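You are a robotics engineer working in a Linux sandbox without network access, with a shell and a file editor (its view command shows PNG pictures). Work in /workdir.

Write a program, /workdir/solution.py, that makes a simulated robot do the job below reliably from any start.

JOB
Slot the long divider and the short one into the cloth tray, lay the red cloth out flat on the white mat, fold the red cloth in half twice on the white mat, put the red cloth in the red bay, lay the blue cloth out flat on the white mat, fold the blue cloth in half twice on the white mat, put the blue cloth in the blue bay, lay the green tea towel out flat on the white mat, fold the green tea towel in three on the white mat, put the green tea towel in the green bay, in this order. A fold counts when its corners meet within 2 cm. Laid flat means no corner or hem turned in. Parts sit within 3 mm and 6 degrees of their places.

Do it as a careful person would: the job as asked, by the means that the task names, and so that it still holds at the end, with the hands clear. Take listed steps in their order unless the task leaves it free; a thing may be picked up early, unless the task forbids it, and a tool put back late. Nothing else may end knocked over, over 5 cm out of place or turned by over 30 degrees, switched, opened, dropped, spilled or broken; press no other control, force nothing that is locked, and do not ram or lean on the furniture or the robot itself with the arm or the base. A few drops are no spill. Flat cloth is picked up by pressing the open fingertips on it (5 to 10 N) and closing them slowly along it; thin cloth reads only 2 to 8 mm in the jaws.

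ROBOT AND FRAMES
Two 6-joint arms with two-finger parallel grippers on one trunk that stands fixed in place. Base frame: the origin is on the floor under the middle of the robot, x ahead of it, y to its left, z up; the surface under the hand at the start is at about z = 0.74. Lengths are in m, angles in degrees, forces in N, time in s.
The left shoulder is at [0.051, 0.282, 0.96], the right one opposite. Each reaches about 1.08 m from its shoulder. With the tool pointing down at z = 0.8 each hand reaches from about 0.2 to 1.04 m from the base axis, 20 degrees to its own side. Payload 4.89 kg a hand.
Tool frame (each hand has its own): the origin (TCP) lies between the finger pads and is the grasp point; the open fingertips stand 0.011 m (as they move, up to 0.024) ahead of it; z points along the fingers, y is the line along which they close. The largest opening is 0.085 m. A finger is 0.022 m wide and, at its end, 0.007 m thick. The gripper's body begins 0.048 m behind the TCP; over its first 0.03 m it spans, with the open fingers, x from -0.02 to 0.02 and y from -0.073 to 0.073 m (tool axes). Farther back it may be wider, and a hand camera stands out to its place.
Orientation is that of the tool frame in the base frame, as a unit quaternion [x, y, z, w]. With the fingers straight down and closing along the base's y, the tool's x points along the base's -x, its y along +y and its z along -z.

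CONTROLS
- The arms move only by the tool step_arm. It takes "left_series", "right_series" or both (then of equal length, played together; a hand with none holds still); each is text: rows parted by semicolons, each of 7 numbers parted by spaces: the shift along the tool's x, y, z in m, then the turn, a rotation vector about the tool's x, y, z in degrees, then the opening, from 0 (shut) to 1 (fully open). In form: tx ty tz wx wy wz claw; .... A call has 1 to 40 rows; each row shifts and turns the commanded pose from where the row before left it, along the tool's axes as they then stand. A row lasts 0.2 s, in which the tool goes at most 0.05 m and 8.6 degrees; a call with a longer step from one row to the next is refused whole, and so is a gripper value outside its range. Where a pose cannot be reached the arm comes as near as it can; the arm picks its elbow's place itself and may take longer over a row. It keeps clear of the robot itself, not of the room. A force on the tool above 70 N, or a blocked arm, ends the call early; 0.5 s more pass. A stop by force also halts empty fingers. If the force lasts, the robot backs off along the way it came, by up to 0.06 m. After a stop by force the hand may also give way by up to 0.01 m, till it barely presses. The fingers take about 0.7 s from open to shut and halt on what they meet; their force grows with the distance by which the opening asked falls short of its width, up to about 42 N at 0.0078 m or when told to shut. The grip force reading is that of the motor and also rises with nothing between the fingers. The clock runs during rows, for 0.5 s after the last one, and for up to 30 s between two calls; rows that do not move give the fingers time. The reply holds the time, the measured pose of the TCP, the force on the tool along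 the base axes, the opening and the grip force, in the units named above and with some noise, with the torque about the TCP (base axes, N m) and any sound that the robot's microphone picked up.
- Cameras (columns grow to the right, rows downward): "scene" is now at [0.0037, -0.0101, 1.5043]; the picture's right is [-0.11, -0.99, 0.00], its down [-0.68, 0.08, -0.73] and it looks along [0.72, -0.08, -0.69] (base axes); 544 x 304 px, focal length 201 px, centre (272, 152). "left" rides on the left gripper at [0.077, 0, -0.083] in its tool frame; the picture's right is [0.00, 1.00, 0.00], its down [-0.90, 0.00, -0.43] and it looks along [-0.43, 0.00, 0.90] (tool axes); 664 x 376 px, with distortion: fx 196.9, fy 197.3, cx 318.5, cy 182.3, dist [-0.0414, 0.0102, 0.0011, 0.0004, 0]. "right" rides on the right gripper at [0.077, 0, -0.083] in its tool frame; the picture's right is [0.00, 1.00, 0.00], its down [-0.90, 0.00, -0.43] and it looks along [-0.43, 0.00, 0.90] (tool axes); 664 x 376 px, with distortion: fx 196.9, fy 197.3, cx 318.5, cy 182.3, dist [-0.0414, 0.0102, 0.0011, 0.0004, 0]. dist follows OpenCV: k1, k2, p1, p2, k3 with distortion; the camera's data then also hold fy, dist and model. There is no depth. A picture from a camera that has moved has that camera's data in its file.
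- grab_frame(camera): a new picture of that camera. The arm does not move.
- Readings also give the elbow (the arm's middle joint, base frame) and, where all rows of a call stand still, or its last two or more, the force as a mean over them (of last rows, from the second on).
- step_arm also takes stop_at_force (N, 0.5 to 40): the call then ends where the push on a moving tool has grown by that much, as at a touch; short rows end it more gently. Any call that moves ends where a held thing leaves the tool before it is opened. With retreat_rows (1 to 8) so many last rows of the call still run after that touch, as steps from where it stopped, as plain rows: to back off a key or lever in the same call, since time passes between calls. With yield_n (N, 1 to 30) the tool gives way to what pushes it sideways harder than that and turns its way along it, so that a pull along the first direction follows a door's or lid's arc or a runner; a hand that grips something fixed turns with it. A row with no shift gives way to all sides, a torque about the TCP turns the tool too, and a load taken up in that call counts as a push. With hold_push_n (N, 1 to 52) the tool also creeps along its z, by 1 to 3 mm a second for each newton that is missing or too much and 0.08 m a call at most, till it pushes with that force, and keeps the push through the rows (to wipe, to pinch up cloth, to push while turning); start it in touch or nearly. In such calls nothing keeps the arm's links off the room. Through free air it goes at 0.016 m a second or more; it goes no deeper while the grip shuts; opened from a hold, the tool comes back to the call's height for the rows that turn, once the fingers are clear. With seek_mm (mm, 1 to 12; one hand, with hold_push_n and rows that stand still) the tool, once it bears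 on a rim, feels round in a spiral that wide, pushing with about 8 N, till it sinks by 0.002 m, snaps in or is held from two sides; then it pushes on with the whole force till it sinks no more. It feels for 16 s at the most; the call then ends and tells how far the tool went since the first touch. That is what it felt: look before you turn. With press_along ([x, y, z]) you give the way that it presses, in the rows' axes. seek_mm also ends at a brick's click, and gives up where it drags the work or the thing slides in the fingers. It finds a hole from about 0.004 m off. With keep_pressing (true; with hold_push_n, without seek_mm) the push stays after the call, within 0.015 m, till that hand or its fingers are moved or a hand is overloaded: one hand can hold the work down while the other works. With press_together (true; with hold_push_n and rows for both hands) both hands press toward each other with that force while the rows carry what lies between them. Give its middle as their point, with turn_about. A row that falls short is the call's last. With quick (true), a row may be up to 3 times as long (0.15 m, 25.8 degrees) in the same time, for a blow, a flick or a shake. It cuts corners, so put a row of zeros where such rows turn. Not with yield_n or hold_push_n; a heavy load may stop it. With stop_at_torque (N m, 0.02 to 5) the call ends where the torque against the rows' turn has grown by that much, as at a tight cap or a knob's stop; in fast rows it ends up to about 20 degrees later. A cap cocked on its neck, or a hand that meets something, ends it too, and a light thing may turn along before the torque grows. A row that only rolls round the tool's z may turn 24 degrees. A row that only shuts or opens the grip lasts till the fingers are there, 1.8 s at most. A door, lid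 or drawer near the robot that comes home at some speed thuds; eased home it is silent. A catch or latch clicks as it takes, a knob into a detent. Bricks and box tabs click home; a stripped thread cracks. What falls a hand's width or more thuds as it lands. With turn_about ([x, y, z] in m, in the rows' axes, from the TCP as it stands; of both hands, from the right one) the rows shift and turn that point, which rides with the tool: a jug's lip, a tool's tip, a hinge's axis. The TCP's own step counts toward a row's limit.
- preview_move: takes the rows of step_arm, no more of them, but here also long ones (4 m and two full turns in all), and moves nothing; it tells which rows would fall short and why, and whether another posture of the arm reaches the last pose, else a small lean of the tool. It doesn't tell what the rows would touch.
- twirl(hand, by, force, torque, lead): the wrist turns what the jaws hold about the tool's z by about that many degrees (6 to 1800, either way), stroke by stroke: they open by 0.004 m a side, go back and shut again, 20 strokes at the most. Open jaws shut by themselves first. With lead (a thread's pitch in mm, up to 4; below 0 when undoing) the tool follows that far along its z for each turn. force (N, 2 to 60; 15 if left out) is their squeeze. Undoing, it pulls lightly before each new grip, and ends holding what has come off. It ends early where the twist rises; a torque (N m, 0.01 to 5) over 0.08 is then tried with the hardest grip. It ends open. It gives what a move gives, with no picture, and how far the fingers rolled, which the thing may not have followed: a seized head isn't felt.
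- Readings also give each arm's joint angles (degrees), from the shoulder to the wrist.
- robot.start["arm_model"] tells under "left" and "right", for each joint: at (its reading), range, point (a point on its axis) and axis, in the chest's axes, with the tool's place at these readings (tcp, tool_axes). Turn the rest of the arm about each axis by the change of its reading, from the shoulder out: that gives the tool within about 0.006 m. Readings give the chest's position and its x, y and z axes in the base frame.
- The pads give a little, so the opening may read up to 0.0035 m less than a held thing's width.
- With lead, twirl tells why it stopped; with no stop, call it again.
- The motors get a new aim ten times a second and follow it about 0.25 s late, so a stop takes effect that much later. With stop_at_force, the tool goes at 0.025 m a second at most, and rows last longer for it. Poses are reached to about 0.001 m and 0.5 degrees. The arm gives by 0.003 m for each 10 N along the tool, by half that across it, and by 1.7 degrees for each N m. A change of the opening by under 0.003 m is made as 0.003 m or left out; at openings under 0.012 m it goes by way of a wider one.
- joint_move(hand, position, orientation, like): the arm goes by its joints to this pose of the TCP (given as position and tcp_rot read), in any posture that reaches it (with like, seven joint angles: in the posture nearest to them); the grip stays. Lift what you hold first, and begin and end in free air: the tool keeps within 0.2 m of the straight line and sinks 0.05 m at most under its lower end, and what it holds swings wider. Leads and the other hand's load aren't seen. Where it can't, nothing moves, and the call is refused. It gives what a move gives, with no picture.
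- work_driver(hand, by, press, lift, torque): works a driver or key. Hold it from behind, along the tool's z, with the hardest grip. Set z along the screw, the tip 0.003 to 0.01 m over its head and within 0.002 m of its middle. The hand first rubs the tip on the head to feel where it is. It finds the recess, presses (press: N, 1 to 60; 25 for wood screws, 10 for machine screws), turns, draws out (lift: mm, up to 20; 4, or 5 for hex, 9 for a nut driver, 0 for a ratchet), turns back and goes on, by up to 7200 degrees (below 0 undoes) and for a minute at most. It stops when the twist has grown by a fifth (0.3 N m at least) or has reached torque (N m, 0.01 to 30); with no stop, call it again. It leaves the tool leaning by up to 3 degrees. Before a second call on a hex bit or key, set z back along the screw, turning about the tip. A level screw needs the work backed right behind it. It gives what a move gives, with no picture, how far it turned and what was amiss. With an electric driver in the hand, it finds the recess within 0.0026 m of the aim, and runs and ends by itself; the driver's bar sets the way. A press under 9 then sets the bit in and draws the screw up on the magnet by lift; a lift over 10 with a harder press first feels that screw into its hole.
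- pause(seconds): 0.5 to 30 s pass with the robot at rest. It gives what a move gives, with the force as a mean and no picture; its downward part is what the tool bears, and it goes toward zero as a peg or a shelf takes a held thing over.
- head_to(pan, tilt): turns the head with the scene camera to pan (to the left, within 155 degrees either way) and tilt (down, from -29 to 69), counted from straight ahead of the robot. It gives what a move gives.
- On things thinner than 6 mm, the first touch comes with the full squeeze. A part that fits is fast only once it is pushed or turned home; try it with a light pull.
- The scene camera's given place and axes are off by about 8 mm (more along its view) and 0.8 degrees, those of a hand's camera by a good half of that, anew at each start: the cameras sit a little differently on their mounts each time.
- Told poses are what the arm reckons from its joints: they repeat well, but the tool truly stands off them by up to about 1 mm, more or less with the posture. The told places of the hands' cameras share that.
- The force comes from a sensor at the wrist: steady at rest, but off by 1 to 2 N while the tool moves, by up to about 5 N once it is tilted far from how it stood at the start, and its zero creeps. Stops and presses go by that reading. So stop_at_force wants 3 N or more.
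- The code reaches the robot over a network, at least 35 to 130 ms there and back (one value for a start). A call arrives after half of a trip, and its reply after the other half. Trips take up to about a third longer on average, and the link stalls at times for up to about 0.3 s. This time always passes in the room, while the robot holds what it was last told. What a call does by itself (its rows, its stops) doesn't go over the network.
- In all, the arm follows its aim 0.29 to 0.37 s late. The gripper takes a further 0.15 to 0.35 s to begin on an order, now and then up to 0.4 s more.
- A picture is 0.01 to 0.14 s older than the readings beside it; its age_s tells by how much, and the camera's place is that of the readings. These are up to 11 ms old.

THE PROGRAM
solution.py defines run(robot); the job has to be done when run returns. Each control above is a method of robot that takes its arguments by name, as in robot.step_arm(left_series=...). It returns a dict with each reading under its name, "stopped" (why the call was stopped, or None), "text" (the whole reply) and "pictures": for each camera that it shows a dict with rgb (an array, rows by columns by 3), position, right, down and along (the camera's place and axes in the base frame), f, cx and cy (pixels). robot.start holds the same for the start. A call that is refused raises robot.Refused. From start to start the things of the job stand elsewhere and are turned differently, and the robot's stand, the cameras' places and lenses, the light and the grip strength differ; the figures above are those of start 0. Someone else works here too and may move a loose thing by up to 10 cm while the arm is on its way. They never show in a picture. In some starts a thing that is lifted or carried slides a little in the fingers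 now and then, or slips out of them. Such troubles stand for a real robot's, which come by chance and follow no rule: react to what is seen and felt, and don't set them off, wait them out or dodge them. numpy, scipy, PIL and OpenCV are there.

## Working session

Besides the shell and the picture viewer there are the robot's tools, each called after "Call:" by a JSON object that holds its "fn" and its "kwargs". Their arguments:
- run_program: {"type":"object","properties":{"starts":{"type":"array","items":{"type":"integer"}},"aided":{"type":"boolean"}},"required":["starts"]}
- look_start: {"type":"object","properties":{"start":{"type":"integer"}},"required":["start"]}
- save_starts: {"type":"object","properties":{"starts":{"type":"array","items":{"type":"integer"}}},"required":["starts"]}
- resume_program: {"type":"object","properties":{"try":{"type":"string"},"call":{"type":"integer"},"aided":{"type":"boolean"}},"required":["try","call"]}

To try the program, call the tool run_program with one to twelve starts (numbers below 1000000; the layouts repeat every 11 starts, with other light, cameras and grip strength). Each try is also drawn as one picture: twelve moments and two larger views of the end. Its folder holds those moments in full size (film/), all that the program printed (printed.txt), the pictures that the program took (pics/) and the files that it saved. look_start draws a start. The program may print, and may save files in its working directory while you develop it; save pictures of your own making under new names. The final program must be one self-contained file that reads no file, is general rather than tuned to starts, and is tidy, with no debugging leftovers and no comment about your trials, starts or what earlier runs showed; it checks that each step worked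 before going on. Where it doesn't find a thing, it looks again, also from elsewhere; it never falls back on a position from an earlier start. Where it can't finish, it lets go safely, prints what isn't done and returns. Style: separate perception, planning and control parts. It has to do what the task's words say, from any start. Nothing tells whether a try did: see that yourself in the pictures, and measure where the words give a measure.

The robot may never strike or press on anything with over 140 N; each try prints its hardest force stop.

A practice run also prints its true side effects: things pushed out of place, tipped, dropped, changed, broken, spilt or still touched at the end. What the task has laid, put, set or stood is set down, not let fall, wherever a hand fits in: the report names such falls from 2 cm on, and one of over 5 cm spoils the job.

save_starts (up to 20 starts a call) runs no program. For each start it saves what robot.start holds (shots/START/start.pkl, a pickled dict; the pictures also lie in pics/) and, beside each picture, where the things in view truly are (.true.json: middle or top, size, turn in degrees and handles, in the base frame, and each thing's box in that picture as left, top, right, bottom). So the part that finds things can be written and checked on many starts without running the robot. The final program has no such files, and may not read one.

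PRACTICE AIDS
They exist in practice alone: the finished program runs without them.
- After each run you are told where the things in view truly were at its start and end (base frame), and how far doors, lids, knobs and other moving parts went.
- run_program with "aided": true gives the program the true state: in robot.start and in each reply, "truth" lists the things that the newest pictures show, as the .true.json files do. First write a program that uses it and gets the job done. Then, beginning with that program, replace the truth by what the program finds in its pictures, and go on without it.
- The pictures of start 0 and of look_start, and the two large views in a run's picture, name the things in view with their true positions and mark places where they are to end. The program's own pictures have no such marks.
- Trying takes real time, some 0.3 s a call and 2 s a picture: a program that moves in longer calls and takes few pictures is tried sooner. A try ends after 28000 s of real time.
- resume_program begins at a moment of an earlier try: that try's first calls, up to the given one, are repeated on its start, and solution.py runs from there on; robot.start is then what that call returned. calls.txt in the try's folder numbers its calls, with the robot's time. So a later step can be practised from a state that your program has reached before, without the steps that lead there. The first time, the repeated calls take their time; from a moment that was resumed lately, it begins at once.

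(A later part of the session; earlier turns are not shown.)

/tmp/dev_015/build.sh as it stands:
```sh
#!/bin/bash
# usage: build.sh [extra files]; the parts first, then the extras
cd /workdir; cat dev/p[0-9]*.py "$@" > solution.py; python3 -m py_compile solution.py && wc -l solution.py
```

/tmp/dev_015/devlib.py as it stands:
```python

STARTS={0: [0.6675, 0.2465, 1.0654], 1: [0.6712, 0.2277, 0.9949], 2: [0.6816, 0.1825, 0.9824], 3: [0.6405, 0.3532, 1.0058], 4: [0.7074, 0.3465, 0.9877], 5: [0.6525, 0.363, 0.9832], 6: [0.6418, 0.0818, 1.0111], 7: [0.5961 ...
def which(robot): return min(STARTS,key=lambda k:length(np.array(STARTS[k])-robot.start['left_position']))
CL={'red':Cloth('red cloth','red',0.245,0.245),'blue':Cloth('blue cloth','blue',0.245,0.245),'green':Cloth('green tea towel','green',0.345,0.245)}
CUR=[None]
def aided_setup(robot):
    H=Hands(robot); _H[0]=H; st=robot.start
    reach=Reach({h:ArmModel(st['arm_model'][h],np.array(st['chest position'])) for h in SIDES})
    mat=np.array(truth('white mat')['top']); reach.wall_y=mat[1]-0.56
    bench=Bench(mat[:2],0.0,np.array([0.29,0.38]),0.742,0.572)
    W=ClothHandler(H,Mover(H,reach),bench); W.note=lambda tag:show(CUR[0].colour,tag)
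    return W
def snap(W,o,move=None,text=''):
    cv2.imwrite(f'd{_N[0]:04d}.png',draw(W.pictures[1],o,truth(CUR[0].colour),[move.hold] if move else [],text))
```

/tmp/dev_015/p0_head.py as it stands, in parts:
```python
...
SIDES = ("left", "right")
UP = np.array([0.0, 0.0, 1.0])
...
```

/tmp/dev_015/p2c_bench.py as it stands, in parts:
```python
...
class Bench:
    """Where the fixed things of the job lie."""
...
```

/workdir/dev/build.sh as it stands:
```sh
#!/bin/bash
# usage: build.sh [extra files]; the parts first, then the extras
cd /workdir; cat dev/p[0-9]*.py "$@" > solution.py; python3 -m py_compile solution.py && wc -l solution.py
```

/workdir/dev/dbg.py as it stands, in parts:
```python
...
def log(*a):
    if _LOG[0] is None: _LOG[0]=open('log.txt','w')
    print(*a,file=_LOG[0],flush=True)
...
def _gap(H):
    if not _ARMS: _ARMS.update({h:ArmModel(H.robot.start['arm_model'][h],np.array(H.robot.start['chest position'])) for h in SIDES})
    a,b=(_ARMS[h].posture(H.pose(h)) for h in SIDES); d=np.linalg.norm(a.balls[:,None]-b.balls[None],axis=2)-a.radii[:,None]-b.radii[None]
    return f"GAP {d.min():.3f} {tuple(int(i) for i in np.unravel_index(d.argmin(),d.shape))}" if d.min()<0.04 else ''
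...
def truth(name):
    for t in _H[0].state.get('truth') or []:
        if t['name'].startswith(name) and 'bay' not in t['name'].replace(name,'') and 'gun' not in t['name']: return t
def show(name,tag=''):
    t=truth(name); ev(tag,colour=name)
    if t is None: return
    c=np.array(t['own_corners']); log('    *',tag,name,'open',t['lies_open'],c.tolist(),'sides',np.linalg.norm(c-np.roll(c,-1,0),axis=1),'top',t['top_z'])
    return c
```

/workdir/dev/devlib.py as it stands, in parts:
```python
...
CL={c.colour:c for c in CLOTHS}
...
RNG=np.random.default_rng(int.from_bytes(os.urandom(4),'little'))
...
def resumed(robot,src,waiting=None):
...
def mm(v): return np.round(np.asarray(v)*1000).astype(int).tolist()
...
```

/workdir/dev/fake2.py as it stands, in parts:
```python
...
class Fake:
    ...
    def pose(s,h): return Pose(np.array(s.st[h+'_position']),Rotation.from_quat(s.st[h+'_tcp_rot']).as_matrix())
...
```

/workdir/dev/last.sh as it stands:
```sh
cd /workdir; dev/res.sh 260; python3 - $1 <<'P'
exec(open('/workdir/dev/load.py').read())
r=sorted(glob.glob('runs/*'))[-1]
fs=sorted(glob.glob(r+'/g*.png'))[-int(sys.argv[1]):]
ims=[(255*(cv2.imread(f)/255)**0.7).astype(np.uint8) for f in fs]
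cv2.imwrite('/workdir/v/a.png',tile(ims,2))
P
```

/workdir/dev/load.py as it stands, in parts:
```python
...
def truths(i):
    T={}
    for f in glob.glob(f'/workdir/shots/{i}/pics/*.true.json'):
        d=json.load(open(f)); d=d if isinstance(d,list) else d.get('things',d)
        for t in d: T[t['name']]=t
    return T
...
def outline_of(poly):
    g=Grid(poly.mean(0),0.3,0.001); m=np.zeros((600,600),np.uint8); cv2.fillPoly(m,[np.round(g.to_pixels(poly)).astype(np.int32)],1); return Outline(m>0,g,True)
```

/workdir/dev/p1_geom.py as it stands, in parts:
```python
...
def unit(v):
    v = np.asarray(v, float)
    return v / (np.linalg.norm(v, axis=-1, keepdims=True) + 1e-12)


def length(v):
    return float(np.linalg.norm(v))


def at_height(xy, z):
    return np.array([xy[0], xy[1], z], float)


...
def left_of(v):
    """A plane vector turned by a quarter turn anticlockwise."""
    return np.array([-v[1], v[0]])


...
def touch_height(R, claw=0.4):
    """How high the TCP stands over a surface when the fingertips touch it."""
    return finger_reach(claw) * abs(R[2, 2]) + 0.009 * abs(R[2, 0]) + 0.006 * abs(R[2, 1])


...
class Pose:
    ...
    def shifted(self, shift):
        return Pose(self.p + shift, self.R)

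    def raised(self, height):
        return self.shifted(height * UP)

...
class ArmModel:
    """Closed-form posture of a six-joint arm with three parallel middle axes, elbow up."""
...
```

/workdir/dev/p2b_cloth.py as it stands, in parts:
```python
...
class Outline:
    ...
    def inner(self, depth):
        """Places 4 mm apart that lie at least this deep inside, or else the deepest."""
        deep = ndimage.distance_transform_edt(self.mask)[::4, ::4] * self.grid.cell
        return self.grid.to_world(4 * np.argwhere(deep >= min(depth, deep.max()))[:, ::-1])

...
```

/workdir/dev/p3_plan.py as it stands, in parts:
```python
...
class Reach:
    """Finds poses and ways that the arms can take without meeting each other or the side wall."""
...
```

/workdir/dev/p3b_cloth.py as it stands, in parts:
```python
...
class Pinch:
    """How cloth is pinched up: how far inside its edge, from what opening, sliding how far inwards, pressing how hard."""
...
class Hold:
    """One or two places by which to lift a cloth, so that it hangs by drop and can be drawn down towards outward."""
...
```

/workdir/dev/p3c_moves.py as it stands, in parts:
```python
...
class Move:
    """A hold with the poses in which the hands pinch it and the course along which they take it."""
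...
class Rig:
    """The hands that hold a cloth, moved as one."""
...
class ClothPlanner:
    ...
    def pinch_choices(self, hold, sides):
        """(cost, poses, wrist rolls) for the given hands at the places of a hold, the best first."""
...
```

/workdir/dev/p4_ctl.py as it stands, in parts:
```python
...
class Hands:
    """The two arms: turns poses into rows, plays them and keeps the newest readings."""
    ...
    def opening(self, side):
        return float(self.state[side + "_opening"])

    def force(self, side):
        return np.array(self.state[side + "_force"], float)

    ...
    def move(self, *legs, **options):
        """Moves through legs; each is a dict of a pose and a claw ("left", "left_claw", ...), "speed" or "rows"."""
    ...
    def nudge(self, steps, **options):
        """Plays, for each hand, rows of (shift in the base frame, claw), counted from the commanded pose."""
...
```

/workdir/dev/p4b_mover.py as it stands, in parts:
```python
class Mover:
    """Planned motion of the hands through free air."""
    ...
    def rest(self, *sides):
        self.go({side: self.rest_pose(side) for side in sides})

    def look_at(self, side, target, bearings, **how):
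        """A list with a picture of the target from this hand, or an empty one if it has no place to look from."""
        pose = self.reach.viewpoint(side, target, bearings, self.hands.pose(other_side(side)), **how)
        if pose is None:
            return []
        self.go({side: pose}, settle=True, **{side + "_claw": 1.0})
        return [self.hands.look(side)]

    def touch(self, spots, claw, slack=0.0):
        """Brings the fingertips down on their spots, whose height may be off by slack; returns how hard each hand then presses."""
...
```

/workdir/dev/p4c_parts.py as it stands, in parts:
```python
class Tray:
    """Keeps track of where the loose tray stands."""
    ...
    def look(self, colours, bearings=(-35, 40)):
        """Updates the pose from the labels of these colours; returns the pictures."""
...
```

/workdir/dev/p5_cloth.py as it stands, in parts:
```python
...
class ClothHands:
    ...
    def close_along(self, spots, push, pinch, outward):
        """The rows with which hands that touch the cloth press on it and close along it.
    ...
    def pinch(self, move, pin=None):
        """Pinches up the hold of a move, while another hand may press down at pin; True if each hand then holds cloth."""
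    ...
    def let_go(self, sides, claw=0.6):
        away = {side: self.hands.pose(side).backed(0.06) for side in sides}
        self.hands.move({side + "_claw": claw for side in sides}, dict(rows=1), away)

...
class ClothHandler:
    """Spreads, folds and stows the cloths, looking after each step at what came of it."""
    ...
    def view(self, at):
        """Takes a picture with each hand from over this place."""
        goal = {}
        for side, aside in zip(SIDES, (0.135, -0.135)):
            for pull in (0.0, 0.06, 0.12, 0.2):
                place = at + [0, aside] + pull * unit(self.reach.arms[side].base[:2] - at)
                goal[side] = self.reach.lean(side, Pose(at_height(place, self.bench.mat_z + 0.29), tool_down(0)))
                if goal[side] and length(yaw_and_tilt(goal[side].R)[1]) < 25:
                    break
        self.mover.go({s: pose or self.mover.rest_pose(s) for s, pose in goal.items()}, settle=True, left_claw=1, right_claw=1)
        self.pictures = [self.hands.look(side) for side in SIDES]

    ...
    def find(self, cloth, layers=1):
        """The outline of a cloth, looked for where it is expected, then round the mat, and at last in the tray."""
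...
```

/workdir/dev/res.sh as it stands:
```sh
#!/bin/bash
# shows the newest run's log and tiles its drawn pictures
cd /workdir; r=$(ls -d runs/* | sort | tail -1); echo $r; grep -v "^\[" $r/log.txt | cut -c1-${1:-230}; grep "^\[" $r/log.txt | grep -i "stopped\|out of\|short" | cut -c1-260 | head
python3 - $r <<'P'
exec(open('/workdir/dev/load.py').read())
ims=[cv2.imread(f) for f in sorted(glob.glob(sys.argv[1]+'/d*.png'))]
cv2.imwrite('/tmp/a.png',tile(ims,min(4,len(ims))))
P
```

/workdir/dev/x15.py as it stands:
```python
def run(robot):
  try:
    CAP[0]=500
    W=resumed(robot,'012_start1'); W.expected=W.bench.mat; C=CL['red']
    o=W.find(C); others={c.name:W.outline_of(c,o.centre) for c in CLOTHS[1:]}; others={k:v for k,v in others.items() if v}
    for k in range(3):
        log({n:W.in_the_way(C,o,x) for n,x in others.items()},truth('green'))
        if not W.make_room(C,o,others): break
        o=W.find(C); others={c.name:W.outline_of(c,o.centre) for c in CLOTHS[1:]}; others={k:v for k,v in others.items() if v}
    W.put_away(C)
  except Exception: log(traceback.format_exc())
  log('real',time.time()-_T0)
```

View /workdir/v/a.png

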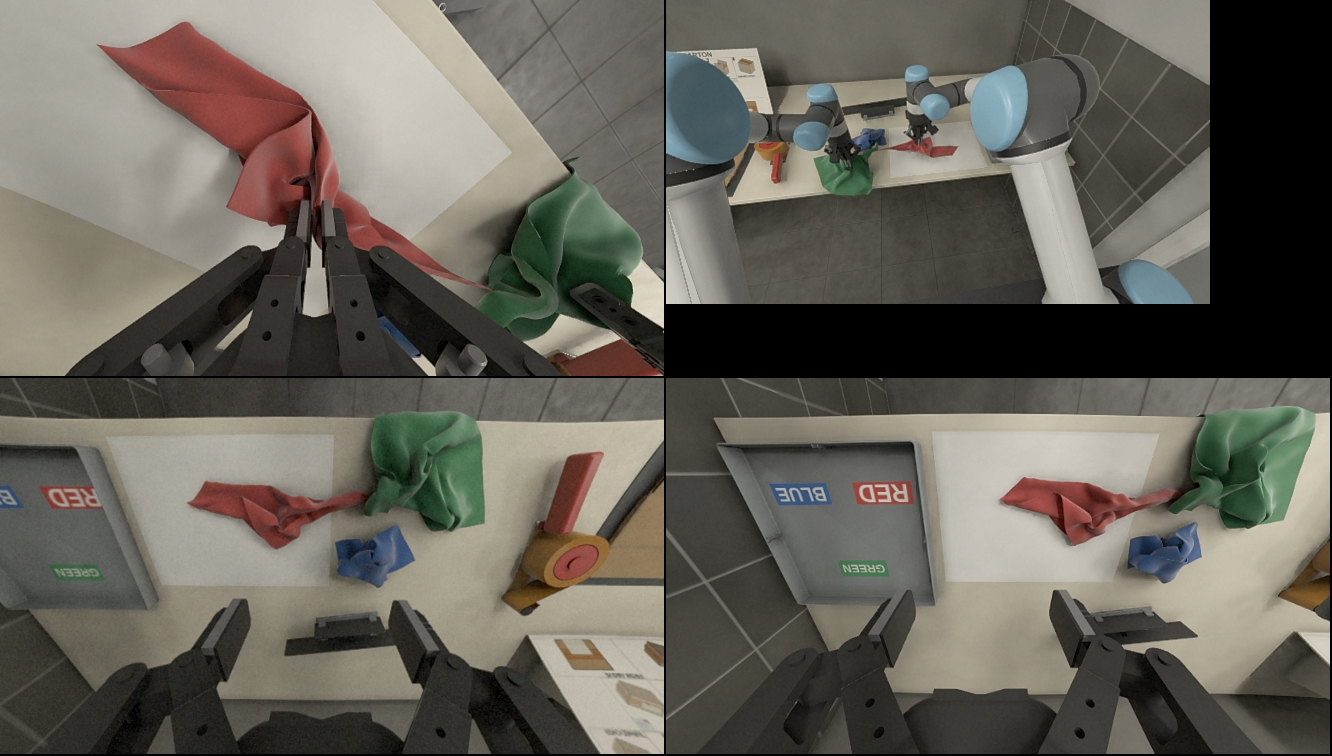

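```bash
cd /workdir; cat > dev/x16.py <<'E'

def run(robot):
  try:
    CAP[0]=500
    W=resumed(robot,'012_start1'); W.expected=W.bench.mat+[0,0.15]; C=CL['red']; H=W.hands; K=W.work; M=W.mover
    o=W.find(C); g=W.outline_of(CL['green'],o.centre)
    link=np.array(truth('red c')['own_corners'][0][:2])+[0.003,0.004]
    def spot(x,d):
        P=x.inner(0.016); return P[np.argmin(abs(np.linalg.norm(P-link,axis=1)-d)+0.1*np.linalg.norm(P-x.centre,axis=1))]
    a=spot(o,0.14); u=unit(link-a); U=at_height(u,0); V=at_height(left_of(u),0); log('link',link,a)
    hold=Hold('corner',(link,a),u,0.1,Pinch(0,0.8,0,8.0))
    spots=W.planner.pinch_choices(hold,SIDES)[0][1]
    mv=Move(hold,Rig(W.reach,{'right':spots['right']}),None,0)
    push=M.touch(spots,0.8)
    H.nudge(K.close_along({'right':spots['right']},push,hold.pinch,u))
    H.move({'right':H.pose('right').raised(0.02),'left':H.pose('left').raised(0.03)},{'left_claw':0.0,'rows':4})
    p=H.pose('left'); z=0.74+touch_height(p.R,0.0)
    H.move({'left':Pose(at_height(p.p,z+0.004),p.R),'speed':0.05},dict(rows=3))
    def say(t): log('  ',t,'span',mm(length(H.pose('left').p-H.pose('right').p)),H.force('left'),H.force('right'),H.opening('right'),mm(H.pose('left').p))
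    for k in range(6):
        f=H.force('left')[2]
        if f>50: break
        H.nudge({'left':[(-min(0.008,(55-f)/3300)*UP,0.0)]+[(0*U,0.0)]*3}); say('press')
    for k in range(8):
        H.nudge({'right':[(-0.004*U,0.0)]*2+[(0*U,0.0)]*2}); say('pull')
        if length(H.force('right'))>22: break
    for k in range(2):
        st=H.nudge({'left':[(0.004*V*s,0.0) for s in (1,1,-1,-1,-1,-1,1,1)]+[(0*U,0.0)]*2}); say(f'rub {st}')
    for k in range(3):
        H.nudge({'right':[(-0.004*U,0.0)]*2+[(0*U,0.0)]*2}); say('pull')
    H.look('left');H.look('right')
    H.move({'right':H.pose('right').shifted(0.02*U)})
    H.move({'left':H.pose('left').raised(0.08)})
    H.move({'right':H.pose('right').shifted(-0.07*U)})
    K.let_go(['right'])
    W.find(C); log(truth('green')['own_corners'],truth('red c')['own_corners'])
  except Exception: log(traceback.format_exc())
  log('real',time.time()-_T0)
E
dev/build.sh dev/dbg.py dev/devlib.py dev/x16.py
```

```text
2672 solution.py
```

Call:
{"fn": "resume_program", "kwargs": {"try": "012_start1", "call": 53, "aided": true}}

```text
start 1: the program ran to its end; ended at 160 s after 35 calls; force stops 0; side effects: none; picture: runs/025_start1/film.png
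truly, at the start (base frame, m): long divider middle [1.021, 0.113, 0.771], turned -82.0 degrees; short divider middle [0.978, 0.106, 0.771], turned -82.0 degrees; red cloth middle [0.719, 0.118, 0.759], its own corners [[0.671, 0.212, 0.747], [0.681, 0.101, 0.744], [0.679, 0.032, 0.743], [0.71, 0.114, 0.79]], 24% lying open; white mat top [0.74, -0.13, 0.742], turned -90.0 degrees; red bay top [0.692, -0.42, 0.744], turned -90.0 degrees; blue cloth middle [0.812, 0.142, 0.76], its own corners [[0.848, 0.126, 0.741], [0.782, 0.069, 0.741], [0.808, 0.177, 0.77], [0.82, 0.241, 0.741]], 23% lying open; blue bay top [0.692, -0.58, 0.744], turned -90.0 degrees; green tea towel middle [0.673, 0.311, 0.755], its own corners [[0.715, 0.423, 0.741], [0.723, 0.301, 0.741], [0.711, 0.246, 0.741], [0.576, 0.334, 0.741]], 32% lying open; green bay top [0.851, -0.5, 0.744], turned -90.0 degrees; red tape gun middle [0.764, 0.504, 0.769], turned 10.0 degrees; divider stand middle [0.999, 0.11, 0.751], turned -82.0 degrees
truly, at the end (base frame, m): long divider middle [1.021, 0.113, 0.771], turned -82.0 degrees; short divider middle [0.978, 0.106, 0.771], turned -82.0 degrees; red cloth middle [0.75, -0.192, 0.753], its own corners [[0.71, -0.025, 0.748], [0.805, -0.208, 0.743], [0.746, -0.335, 0.764], [0.7, -0.181, 0.743]], 35% lying open; white mat top [0.74, -0.13, 0.742], turned -90.0 degrees; red bay top [0.692, -0.42, 0.744], turned -90.0 degrees; blue cloth middle [0.813, 0.141, 0.76], its own corners [[0.848, 0.126, 0.741], [0.782, 0.069, 0.741], [0.813, 0.178, 0.771], [0.816, 0.241, 0.741]], 24% lying open; blue bay top [0.692, -0.58, 0.744], turned -90.0 degrees; green tea towel middle [0.681, 0.122, 0.748], its own corners [[0.74, 0.303, 0.741], [0.738, 0.17, 0.741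], [0.729, 0.026, 0.745], [0.55, 0.057, 0.695]], 58% lying open; green bay top [0.851, -0.5, 0.744], turned -90.0 degrees; cloth tray middle [0.77, -0.5, 0.757], turned -90.0 degrees; divider stand middle [0.999, 0.11, 0.751], turned -82.0 degrees
```

```bash
cd /workdir; dev/last.sh 4
```

```text
runs/025_start1
  VIEW red 0.42 0.38 at [-16, 33] box [345, 118] -79 true [205, 172, 231, 135] z [5, 1, 13, 2] top 25 T6
link [0.695 0.077] [ 0.724 -0.06 ]
   press span 141 [-3.1  1.1 14.2] [-0.5 -0.2  0. ] 0.0057 [696, 77, 768]
   press span 141 [-5.9  3.1 30.3] [-0.5 -0.3  0.3] 0.0057 [696, 77, 766]
   press span 141 [-8.4  5.1 45.3] [-0.5 -0.1  0.4] 0.0057 [696, 76, 766]
   press span 140 [-9.5  5.5 49.8] [-0.5 -0.4  0.2] 0.0057 [696, 76, 766]
   press span 140 [-11.1   3.9  53.9] [-0.7 -0.2  0.4] 0.0057 [697, 76, 766]
   pull span 148 [-11.1   3.5  54.3] [-0.9  0.5  0.8] 0.0057 [697, 76, 766]
   pull span 155 [-9.6  2.9 53.1] [-1.1  2.8 -0.9] 0.0057 [698, 76, 766]
   pull span 160 [-7.2  1.4 52.9] [-1.6  6.2 -1. ] 0.0057 [698, 76, 766]
   pull span 166 [-5.1 -1.5 51.7] [-2.5 10.8 -2.2] 0.0057 [699, 75, 766]
   pull span 171 [-3.5 -4.5 51.4] [-3.5 14.3 -3. ] 0.0057 [700, 73, 766]
   pull span 178 [-2.3 -5.8 50.8] [-3.4 16.2 -2.1] 0.0053 [700, 73, 766]
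   pull span 183 [-0.9 -8.4 50.2] [-4.3 22.3 -2.9] 0.0053 [700, 72, 766]
   rub None span 183 [ 4.4 -9.7 47.9] [-4.  21.8 -2.7] 0.0053 [702, 72, 766]
   rub None span 183 [  6.3 -10.4  47.5] [-3.9 21.9 -2.6] 0.0053 [702, 72, 766]
   pull span 191 [ 4.5 -9.8 48.2] [-4.  21.5 -1.9] 0.0048 [702, 72, 766]
   pull span 199 [ 4.7 -9.8 48.3] [-4.2 20.7 -2.1] 0.0048 [702, 72, 766]
   pull span 208 [ 4.6 -9.5 48.2] [-3.9 19.8 -2.3] 0.0044 [702, 72, 766]
  VIEW red 0.35 0.31 at [10, -64] box [308, 114] -86 true [206, 142, 162, 156] z [6, 1, 22, 1] top 45 T338
real 337.6417932510376
```

View /workdir/v/a.png

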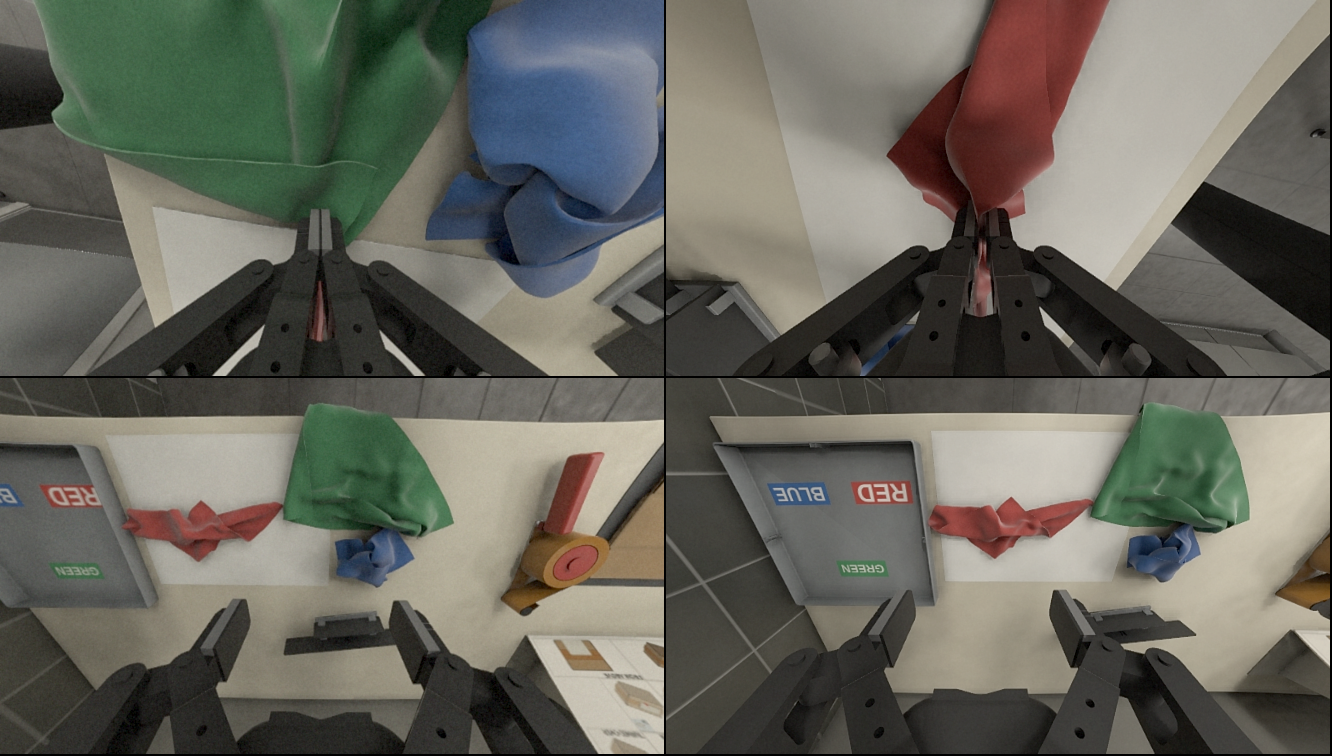

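```bash
cd /workdir; cat dev/p3_plan.py; cat dev/p0_head.py; python3 - <<'P'
exec(open('/workdir/dev/load.py').read())
for i in range(11):
    T=truths(i); my=T['white mat']['top'][1]
    try: print(i,my,np.array(T['red cloth']['own_corners'][0])-[0,my,0],np.array(T['green tea towel']['own_corners'][2])-[0,my,0],np.array(T['red cloth']['centre'])-[0,my,0],np.array(T['green tea towel']['centre'])-[0,my,0],T['red cloth']['lies_open'],T['green tea towel']['lies_open'])
    except Exception as e: print(i,e)
P
```

```text
# ======================================================================================
# Planning
# ======================================================================================

def swung(tilt):
    """The turn that swings fingers which point down by the level vector tilt (degrees)."""
    return Rotation.from_rotvec([tilt[1], -tilt[0], 0], degrees=True).as_matrix()


def tilted(yaw, tilt):
    return swung(tilt) @ tool_down(yaw)


def yaw_and_tilt(R):
    tilt = unit(R[:2, 2]) * np.degrees(np.arccos(np.clip(-R[2, 2], -1, 1)))
    return bearing(-(swung(-tilt) @ R)[:, 0]), tilt


class Reach:
    """Finds poses and ways that the arms can take without meeting each other or the side wall."""

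    def __init__(self, arms):
        self.arms = arms
        self.wall_y = -np.inf

    def outward(self, side, p):
        """The bearing of the arm's plane when its hand is over this place."""
        arm = self.arms[side]
        out = (np.asarray(p) - arm.base[:len(p)])[:2]
        return bearing(out) - np.degrees(np.arcsin(np.clip(arm.offset / length(out), -1, 1)))

    def wall_gap(self, posture):
        return float((posture.balls[5:, 1] - posture.radii[5:]).min() - self.wall_y)

    def fits(self, side, pose, slack=0.006):
        posture = self.arms[side].posture(pose)
        return (posture.slack >= slack and posture.wrist_bend >= 22 and abs(posture.wrist_roll) <= 169
                and self.wall_gap(posture) >= 0.004)

    def lean(self, side, pose, slack=0.012):
        """The pose leant by the least that lets the arm take it, or None."""
        yaw, tilt = yaw_and_tilt(pose.R)
        far = 72 * unit((pose.p - self.arms[side].base)[:2])
        for _ in range(50):
            pose = Pose(pose.p, tilted(yaw, tilt))
            if self.fits(side, pose, slack):
                return pose
            posture = self.arms[side].posture(pose)
            tilt = tilt + 2.0 * (unit(far - tilt) if posture.slack < slack or posture.wrist_bend < 22 else np.array([0, -1]))
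            if length(tilt) > 80:
                break
        return None

    def apart(self, poses):
        return gap_between(*(self.arms[s].posture(poses[s]) for s in SIDES))

    def blend(self, side, a, b, share):
        """A pose between two others that keeps the wrist inside its range of roll."""
        (yaw_a, tilt_a), (yaw_b, tilt_b) = yaw_and_tilt(a.R), yaw_and_tilt(b.R)
        out_a, out_b = self.outward(side, a.p), self.outward(side, b.p)
        yaw_a, yaw_b = out_a + wrap(yaw_a - out_a), out_b + wrap(yaw_b - out_b)
        return Pose(a.p + share * (b.p - a.p), tilted(yaw_a + share * (yaw_b - yaw_a), tilt_a + share * (tilt_b - tilt_a)))

    def way(self, start, goal, clearance=0.0):
        """Way points for the hands in goal from the poses in start, leant where they must be; None if there is no way."""
        count = 1
        for side in goal:
            samples = [self.blend(side, start[side], goal[side], k / 4) for k in range(5)]
            swing = sum(a.angle_to(b) for a, b in zip(samples, samples[1:]))
            count = max(count, int(np.ceil(max(swing / 24, length(goal[side].p - start[side].p) / 0.09))))
        clearance = min(clearance, self.apart(start) - 0.004, self.apart({**start, **goal}) - 0.004)
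        points = []
        for k in range(1, count):
            poses = {s: self.lean(s, self.blend(s, start[s], goal[s], k / count), 0.006) for s in goal}
            if None in poses.values() or self.apart({**start, **poses}) < clearance:
                return None
            points.append(poses)
        return points + [dict(goal)]

    def turns(self, start, goal, clearance):
        """A way for both hands together, else for one after the other."""
        points = self.way(start, goal, clearance)
        for first, second in itertools.permutations(goal, 2):
            if points is None:
                half = {**start, first: goal[first]}
                if self.apart(half) >= clearance:
                    parts = self.way(start, {first: goal[first]}, clearance), self.way(half, {second: goal[second]}, clearance)
                    points = None if None in parts else parts[0] + parts[1]
        return points

    def drawn_back(self, poses, distance):
        """The poses lifted and drawn towards their own shoulders."""
        back = {}
        for side, pose in poses.items():
            home = self.arms[side].base[:2] * [1, 1.3] + [0.25, 0]
            xy = pose.p[:2] + min(distance, length(home - pose.p[:2]) - 0.15) * unit(home - pose.p[:2])
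            back[side] = self.lean(side, Pose(at_height(xy, max(pose.p[2], 0.92)), pose.R)) or pose
        return back

    def route(self, start, goal, clearance=0.015):
        """A way from start to goal: straight if that is free, else by way of places nearer the shoulders."""
        points = self.turns(start, goal, clearance)
        for distance in (0.12, 0.25):
            if points is None:
                stops = [start, self.drawn_back(start, distance), self.drawn_back({**start, **goal}, distance), {**start, **goal}]
                parts = [self.turns(a, b, clearance) for a, b in zip(stops, stops[1:])]
                points = None if None in parts else sum(parts, [])
        return points

    def clear_above(self, side, pose, z):
        """Whether all of the arm but its fingertips stays above this height."""
        posture = self.arms[side].posture(pose)
        return (posture.balls[5:-1, 2] - posture.radii[5:-1]).min() > z

    def viewpoint(self, side, target, bearings, other, distance=0.24, steepness=55):
        """A pose whose camera looks down on the target along the first of these bearings that can be had, or None."""
        for extra, flatter, yaw in itertools.product((0.0, 0.06, 0.14), (0, 10, 20), bearings):
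            R = tool_down(yaw, max(0.0, 90 - steepness + flatter - 16))
            sight = tool_down(yaw, 90 - steepness + flatter)[:, 2]
            pose = Pose(target - (distance + extra) * sight - R @ CAMERA_PLACE, R)
            if (self.fits(side, pose, 0.012) and self.clear_above(side, pose, TABLE_Z + 0.1)
                    and pose.p[2] > TABLE_Z + 0.09 and self.apart({side: pose, other_side(side): other}) > 0.035):
                return pose
        return None
"""Slots two dividers into a tray, then spreads, folds and stows three cloths with a two-armed robot.

The file has five parts: geometry, perception, planning, control and the job itself.
Lengths are in metres and angles in degrees, in the robot's base frame.
"""
import itertools
from dataclasses import dataclass

import cv2
import numpy as np
from scipy import ndimage, optimize
from scipy.spatial.transform import Rotation

SIDES = ("left", "right")
UP = np.array([0.0, 0.0, 1.0])
MAX_OPENING = 0.085
CAMERA_PLACE = np.array([0.077, 0.0, -0.083])       # a hand's camera in its tool frame


class Setback(Exception):
    """A step did not work; it may be tried again."""

0 -0.08 [0.727 0.365 0.741] [0.687 0.37  0.745] [0.74  0.284 0.755] [0.708 0.454 0.757] 0.27 0.21
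1 -0.13 [0.671 0.342 0.747] [0.711 0.376 0.741] [0.719 0.248 0.759] [0.673 0.441 0.755] 0.24 0.32
2 -0.18 [0.679 0.336 0.741] [0.687 0.37  0.745] [0.696 0.269 0.758] [0.708 0.454 0.757] 0.29 0.21
3 -0.08 [0.68  0.335 0.741] [0.687 0.37  0.745] [0.712 0.249 0.758] [0.708 0.454 0.757] 0.29 0.21
4 -0.03 [0.654 0.34  0.741] [0.713 0.361 0.745] [0.724 0.241 0.756] [0.668 0.434 0.755] 0.29 0.3
5 -0.08 [0.639 0.309 0.741] [0.783 0.367 0.743] [0.719 0.252 0.759] [0.745 0.435 0.757] 0.2 0.28
6 -0.28 [0.688 0.323 0.741] [0.717 0.351 0.746] [0.71  0.258 0.757] [0.674 0.429 0.757] 0.33 0.3
7 -0.08 [0.698 0.381 0.741] [0.686 0.37  0.748] [0.732 0.279 0.759] [0.708 0.454 0.757] 0.26 0.21
8 -0.03 [0.718 0.323 0.741] [0.686 0.369 0.741] [0.724 0.245 0.757] [0.651 0.428 0.754] 0.32 0.31
9 -0.38 [0.706 0.334 0.741] [0.687 0.37  0.745] [0.714 0.244 0.758] [0.708 0.454 0.757] 0.32 0.21
10 -0.08 [0.707 0.344 0.741] [0.687 0.37  0.745] [0.737 0.283 0.758] [0.708 0.454 0.757] 0.25 0.21
```

```bash
cd /workdir; rm -rf /tmp/claim; mkdir -p /tmp/claim; chmod 777 /tmp/claim; cat > dev/x17.py <<'E'

def run(robot):
  try:
    H=Hands(robot); _H[0]=H; st=robot.start
    reach=Reach({h:ArmModel(st['arm_model'][h],np.array(st['chest position'])) for h in SIDES})
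    my=truth('white mat')['top'][1]; reach.wall_y=my-0.56; bench=Bench(np.array([0.74,my]),0.0,np.array([0.29,0.38]),0.742,0.572); M=Mover(H,reach)
    W=ClothHandler(H,M,bench,Tray(M,bench)); K=W.work; C=CL['red']
    for v in range(6):
        try: os.mkdir(f'/tmp/claim/{my:.2f}_{v}'); break
        except FileExistsError: pass
        except OSError: v=int(RNG.integers(6)); break
    log('VARIANT',v,my)
    W.expected=bench.mat+[0,0.3]; o=W.find(C); g=W.outline_of(CL['green'],o.centre)
    tip=np.array(truth('red c')['own_corners'][0]); link=tip[:2]
    if v==0:
        M.rest('right')
        for b in (180,160,200,135,90,45,0):
            M.look_at('left',tip,[b,b-10,b+10],distance=0.16,steepness=25)
    def spot(x,d):
        P=x.inner(0.012); return P[np.argmin(abs(np.linalg.norm(P-link,axis=1)-d)+0.1*np.linalg.norm(P-x.centre,axis=1))]
    a=spot(g,0.02) if v in (1,2) else spot(o,0.045); u=unit(link-a); U=at_height(u,0)
    hold=Hold('corner',(a,),u,0.1,Pinch(0,0.5,0,7.0))
    spots=W.planner.pinch_choices(hold,('left',))[0][1]
    K.pinch(Move(hold,Rig(W.reach,spots),None,0)); P=H.pose('left'); Y=np.array([0,1.0,0]); X=np.array([1.0,0,0])
    if v==0: H.move({'left':P.shifted(-0.14*Y+0.03*UP)},dict(rows=2),quick=True)
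    if v==1: H.move({'left':P.raised(0.1),'speed':0.03},{'left':P.raised(0.12).shifted(0.12*Y)},{'left':P.raised(0.03).shifted(0.12*Y)})
    if v==2: H.move({'left':P.raised(0.14)},{'left':P.raised(0.14).shifted(0.12*Y)},dict(rows=2),quick=True); H.move({'left':P.raised(0.03).shifted(0.12*Y)})
    if v==3: H.move({'left':P.shifted(-0.03*Y+0.003*UP),'speed':0.006},{'left':P.shifted(-0.15*Y+0.02*UP),'speed':0.1})
    if v==4:
        Q=P.raised(0.3).shifted(-0.15*Y); H.move({'left':Q})
        H.move(*[l for k in range(6) for l in ({'left':Q.raised(-0.135)},dict(rows=1),{'left':Q},dict(rows=1))],quick=True)
        H.move({'left':P.raised(0.02).shifted(-0.35*Y)})
    if v==5: H.move({'left':P.shifted(0.04*X+0.02*Y+0.003*UP),'speed':0.02},{'left':P.shifted(0.06*X+0.02*Y+0.05*UP),'speed':0.03},{'left':P.shifted(-0.2*Y+0.05*UP)})
    K.let_go(['left'])
    W.find(C); a=np.array(truth('red c')['own_corners'][0]); b=np.array(truth('green')['own_corners'][2]); log('RESULT',v,my,mm(length(a-b)),a,b)
  except Exception: log(traceback.format_exc())
  log('real',time.time()-_T0)
E
dev/build.sh dev/dbg.py dev/devlib.py dev/x17.py
```

```text
2671 solution.py
```

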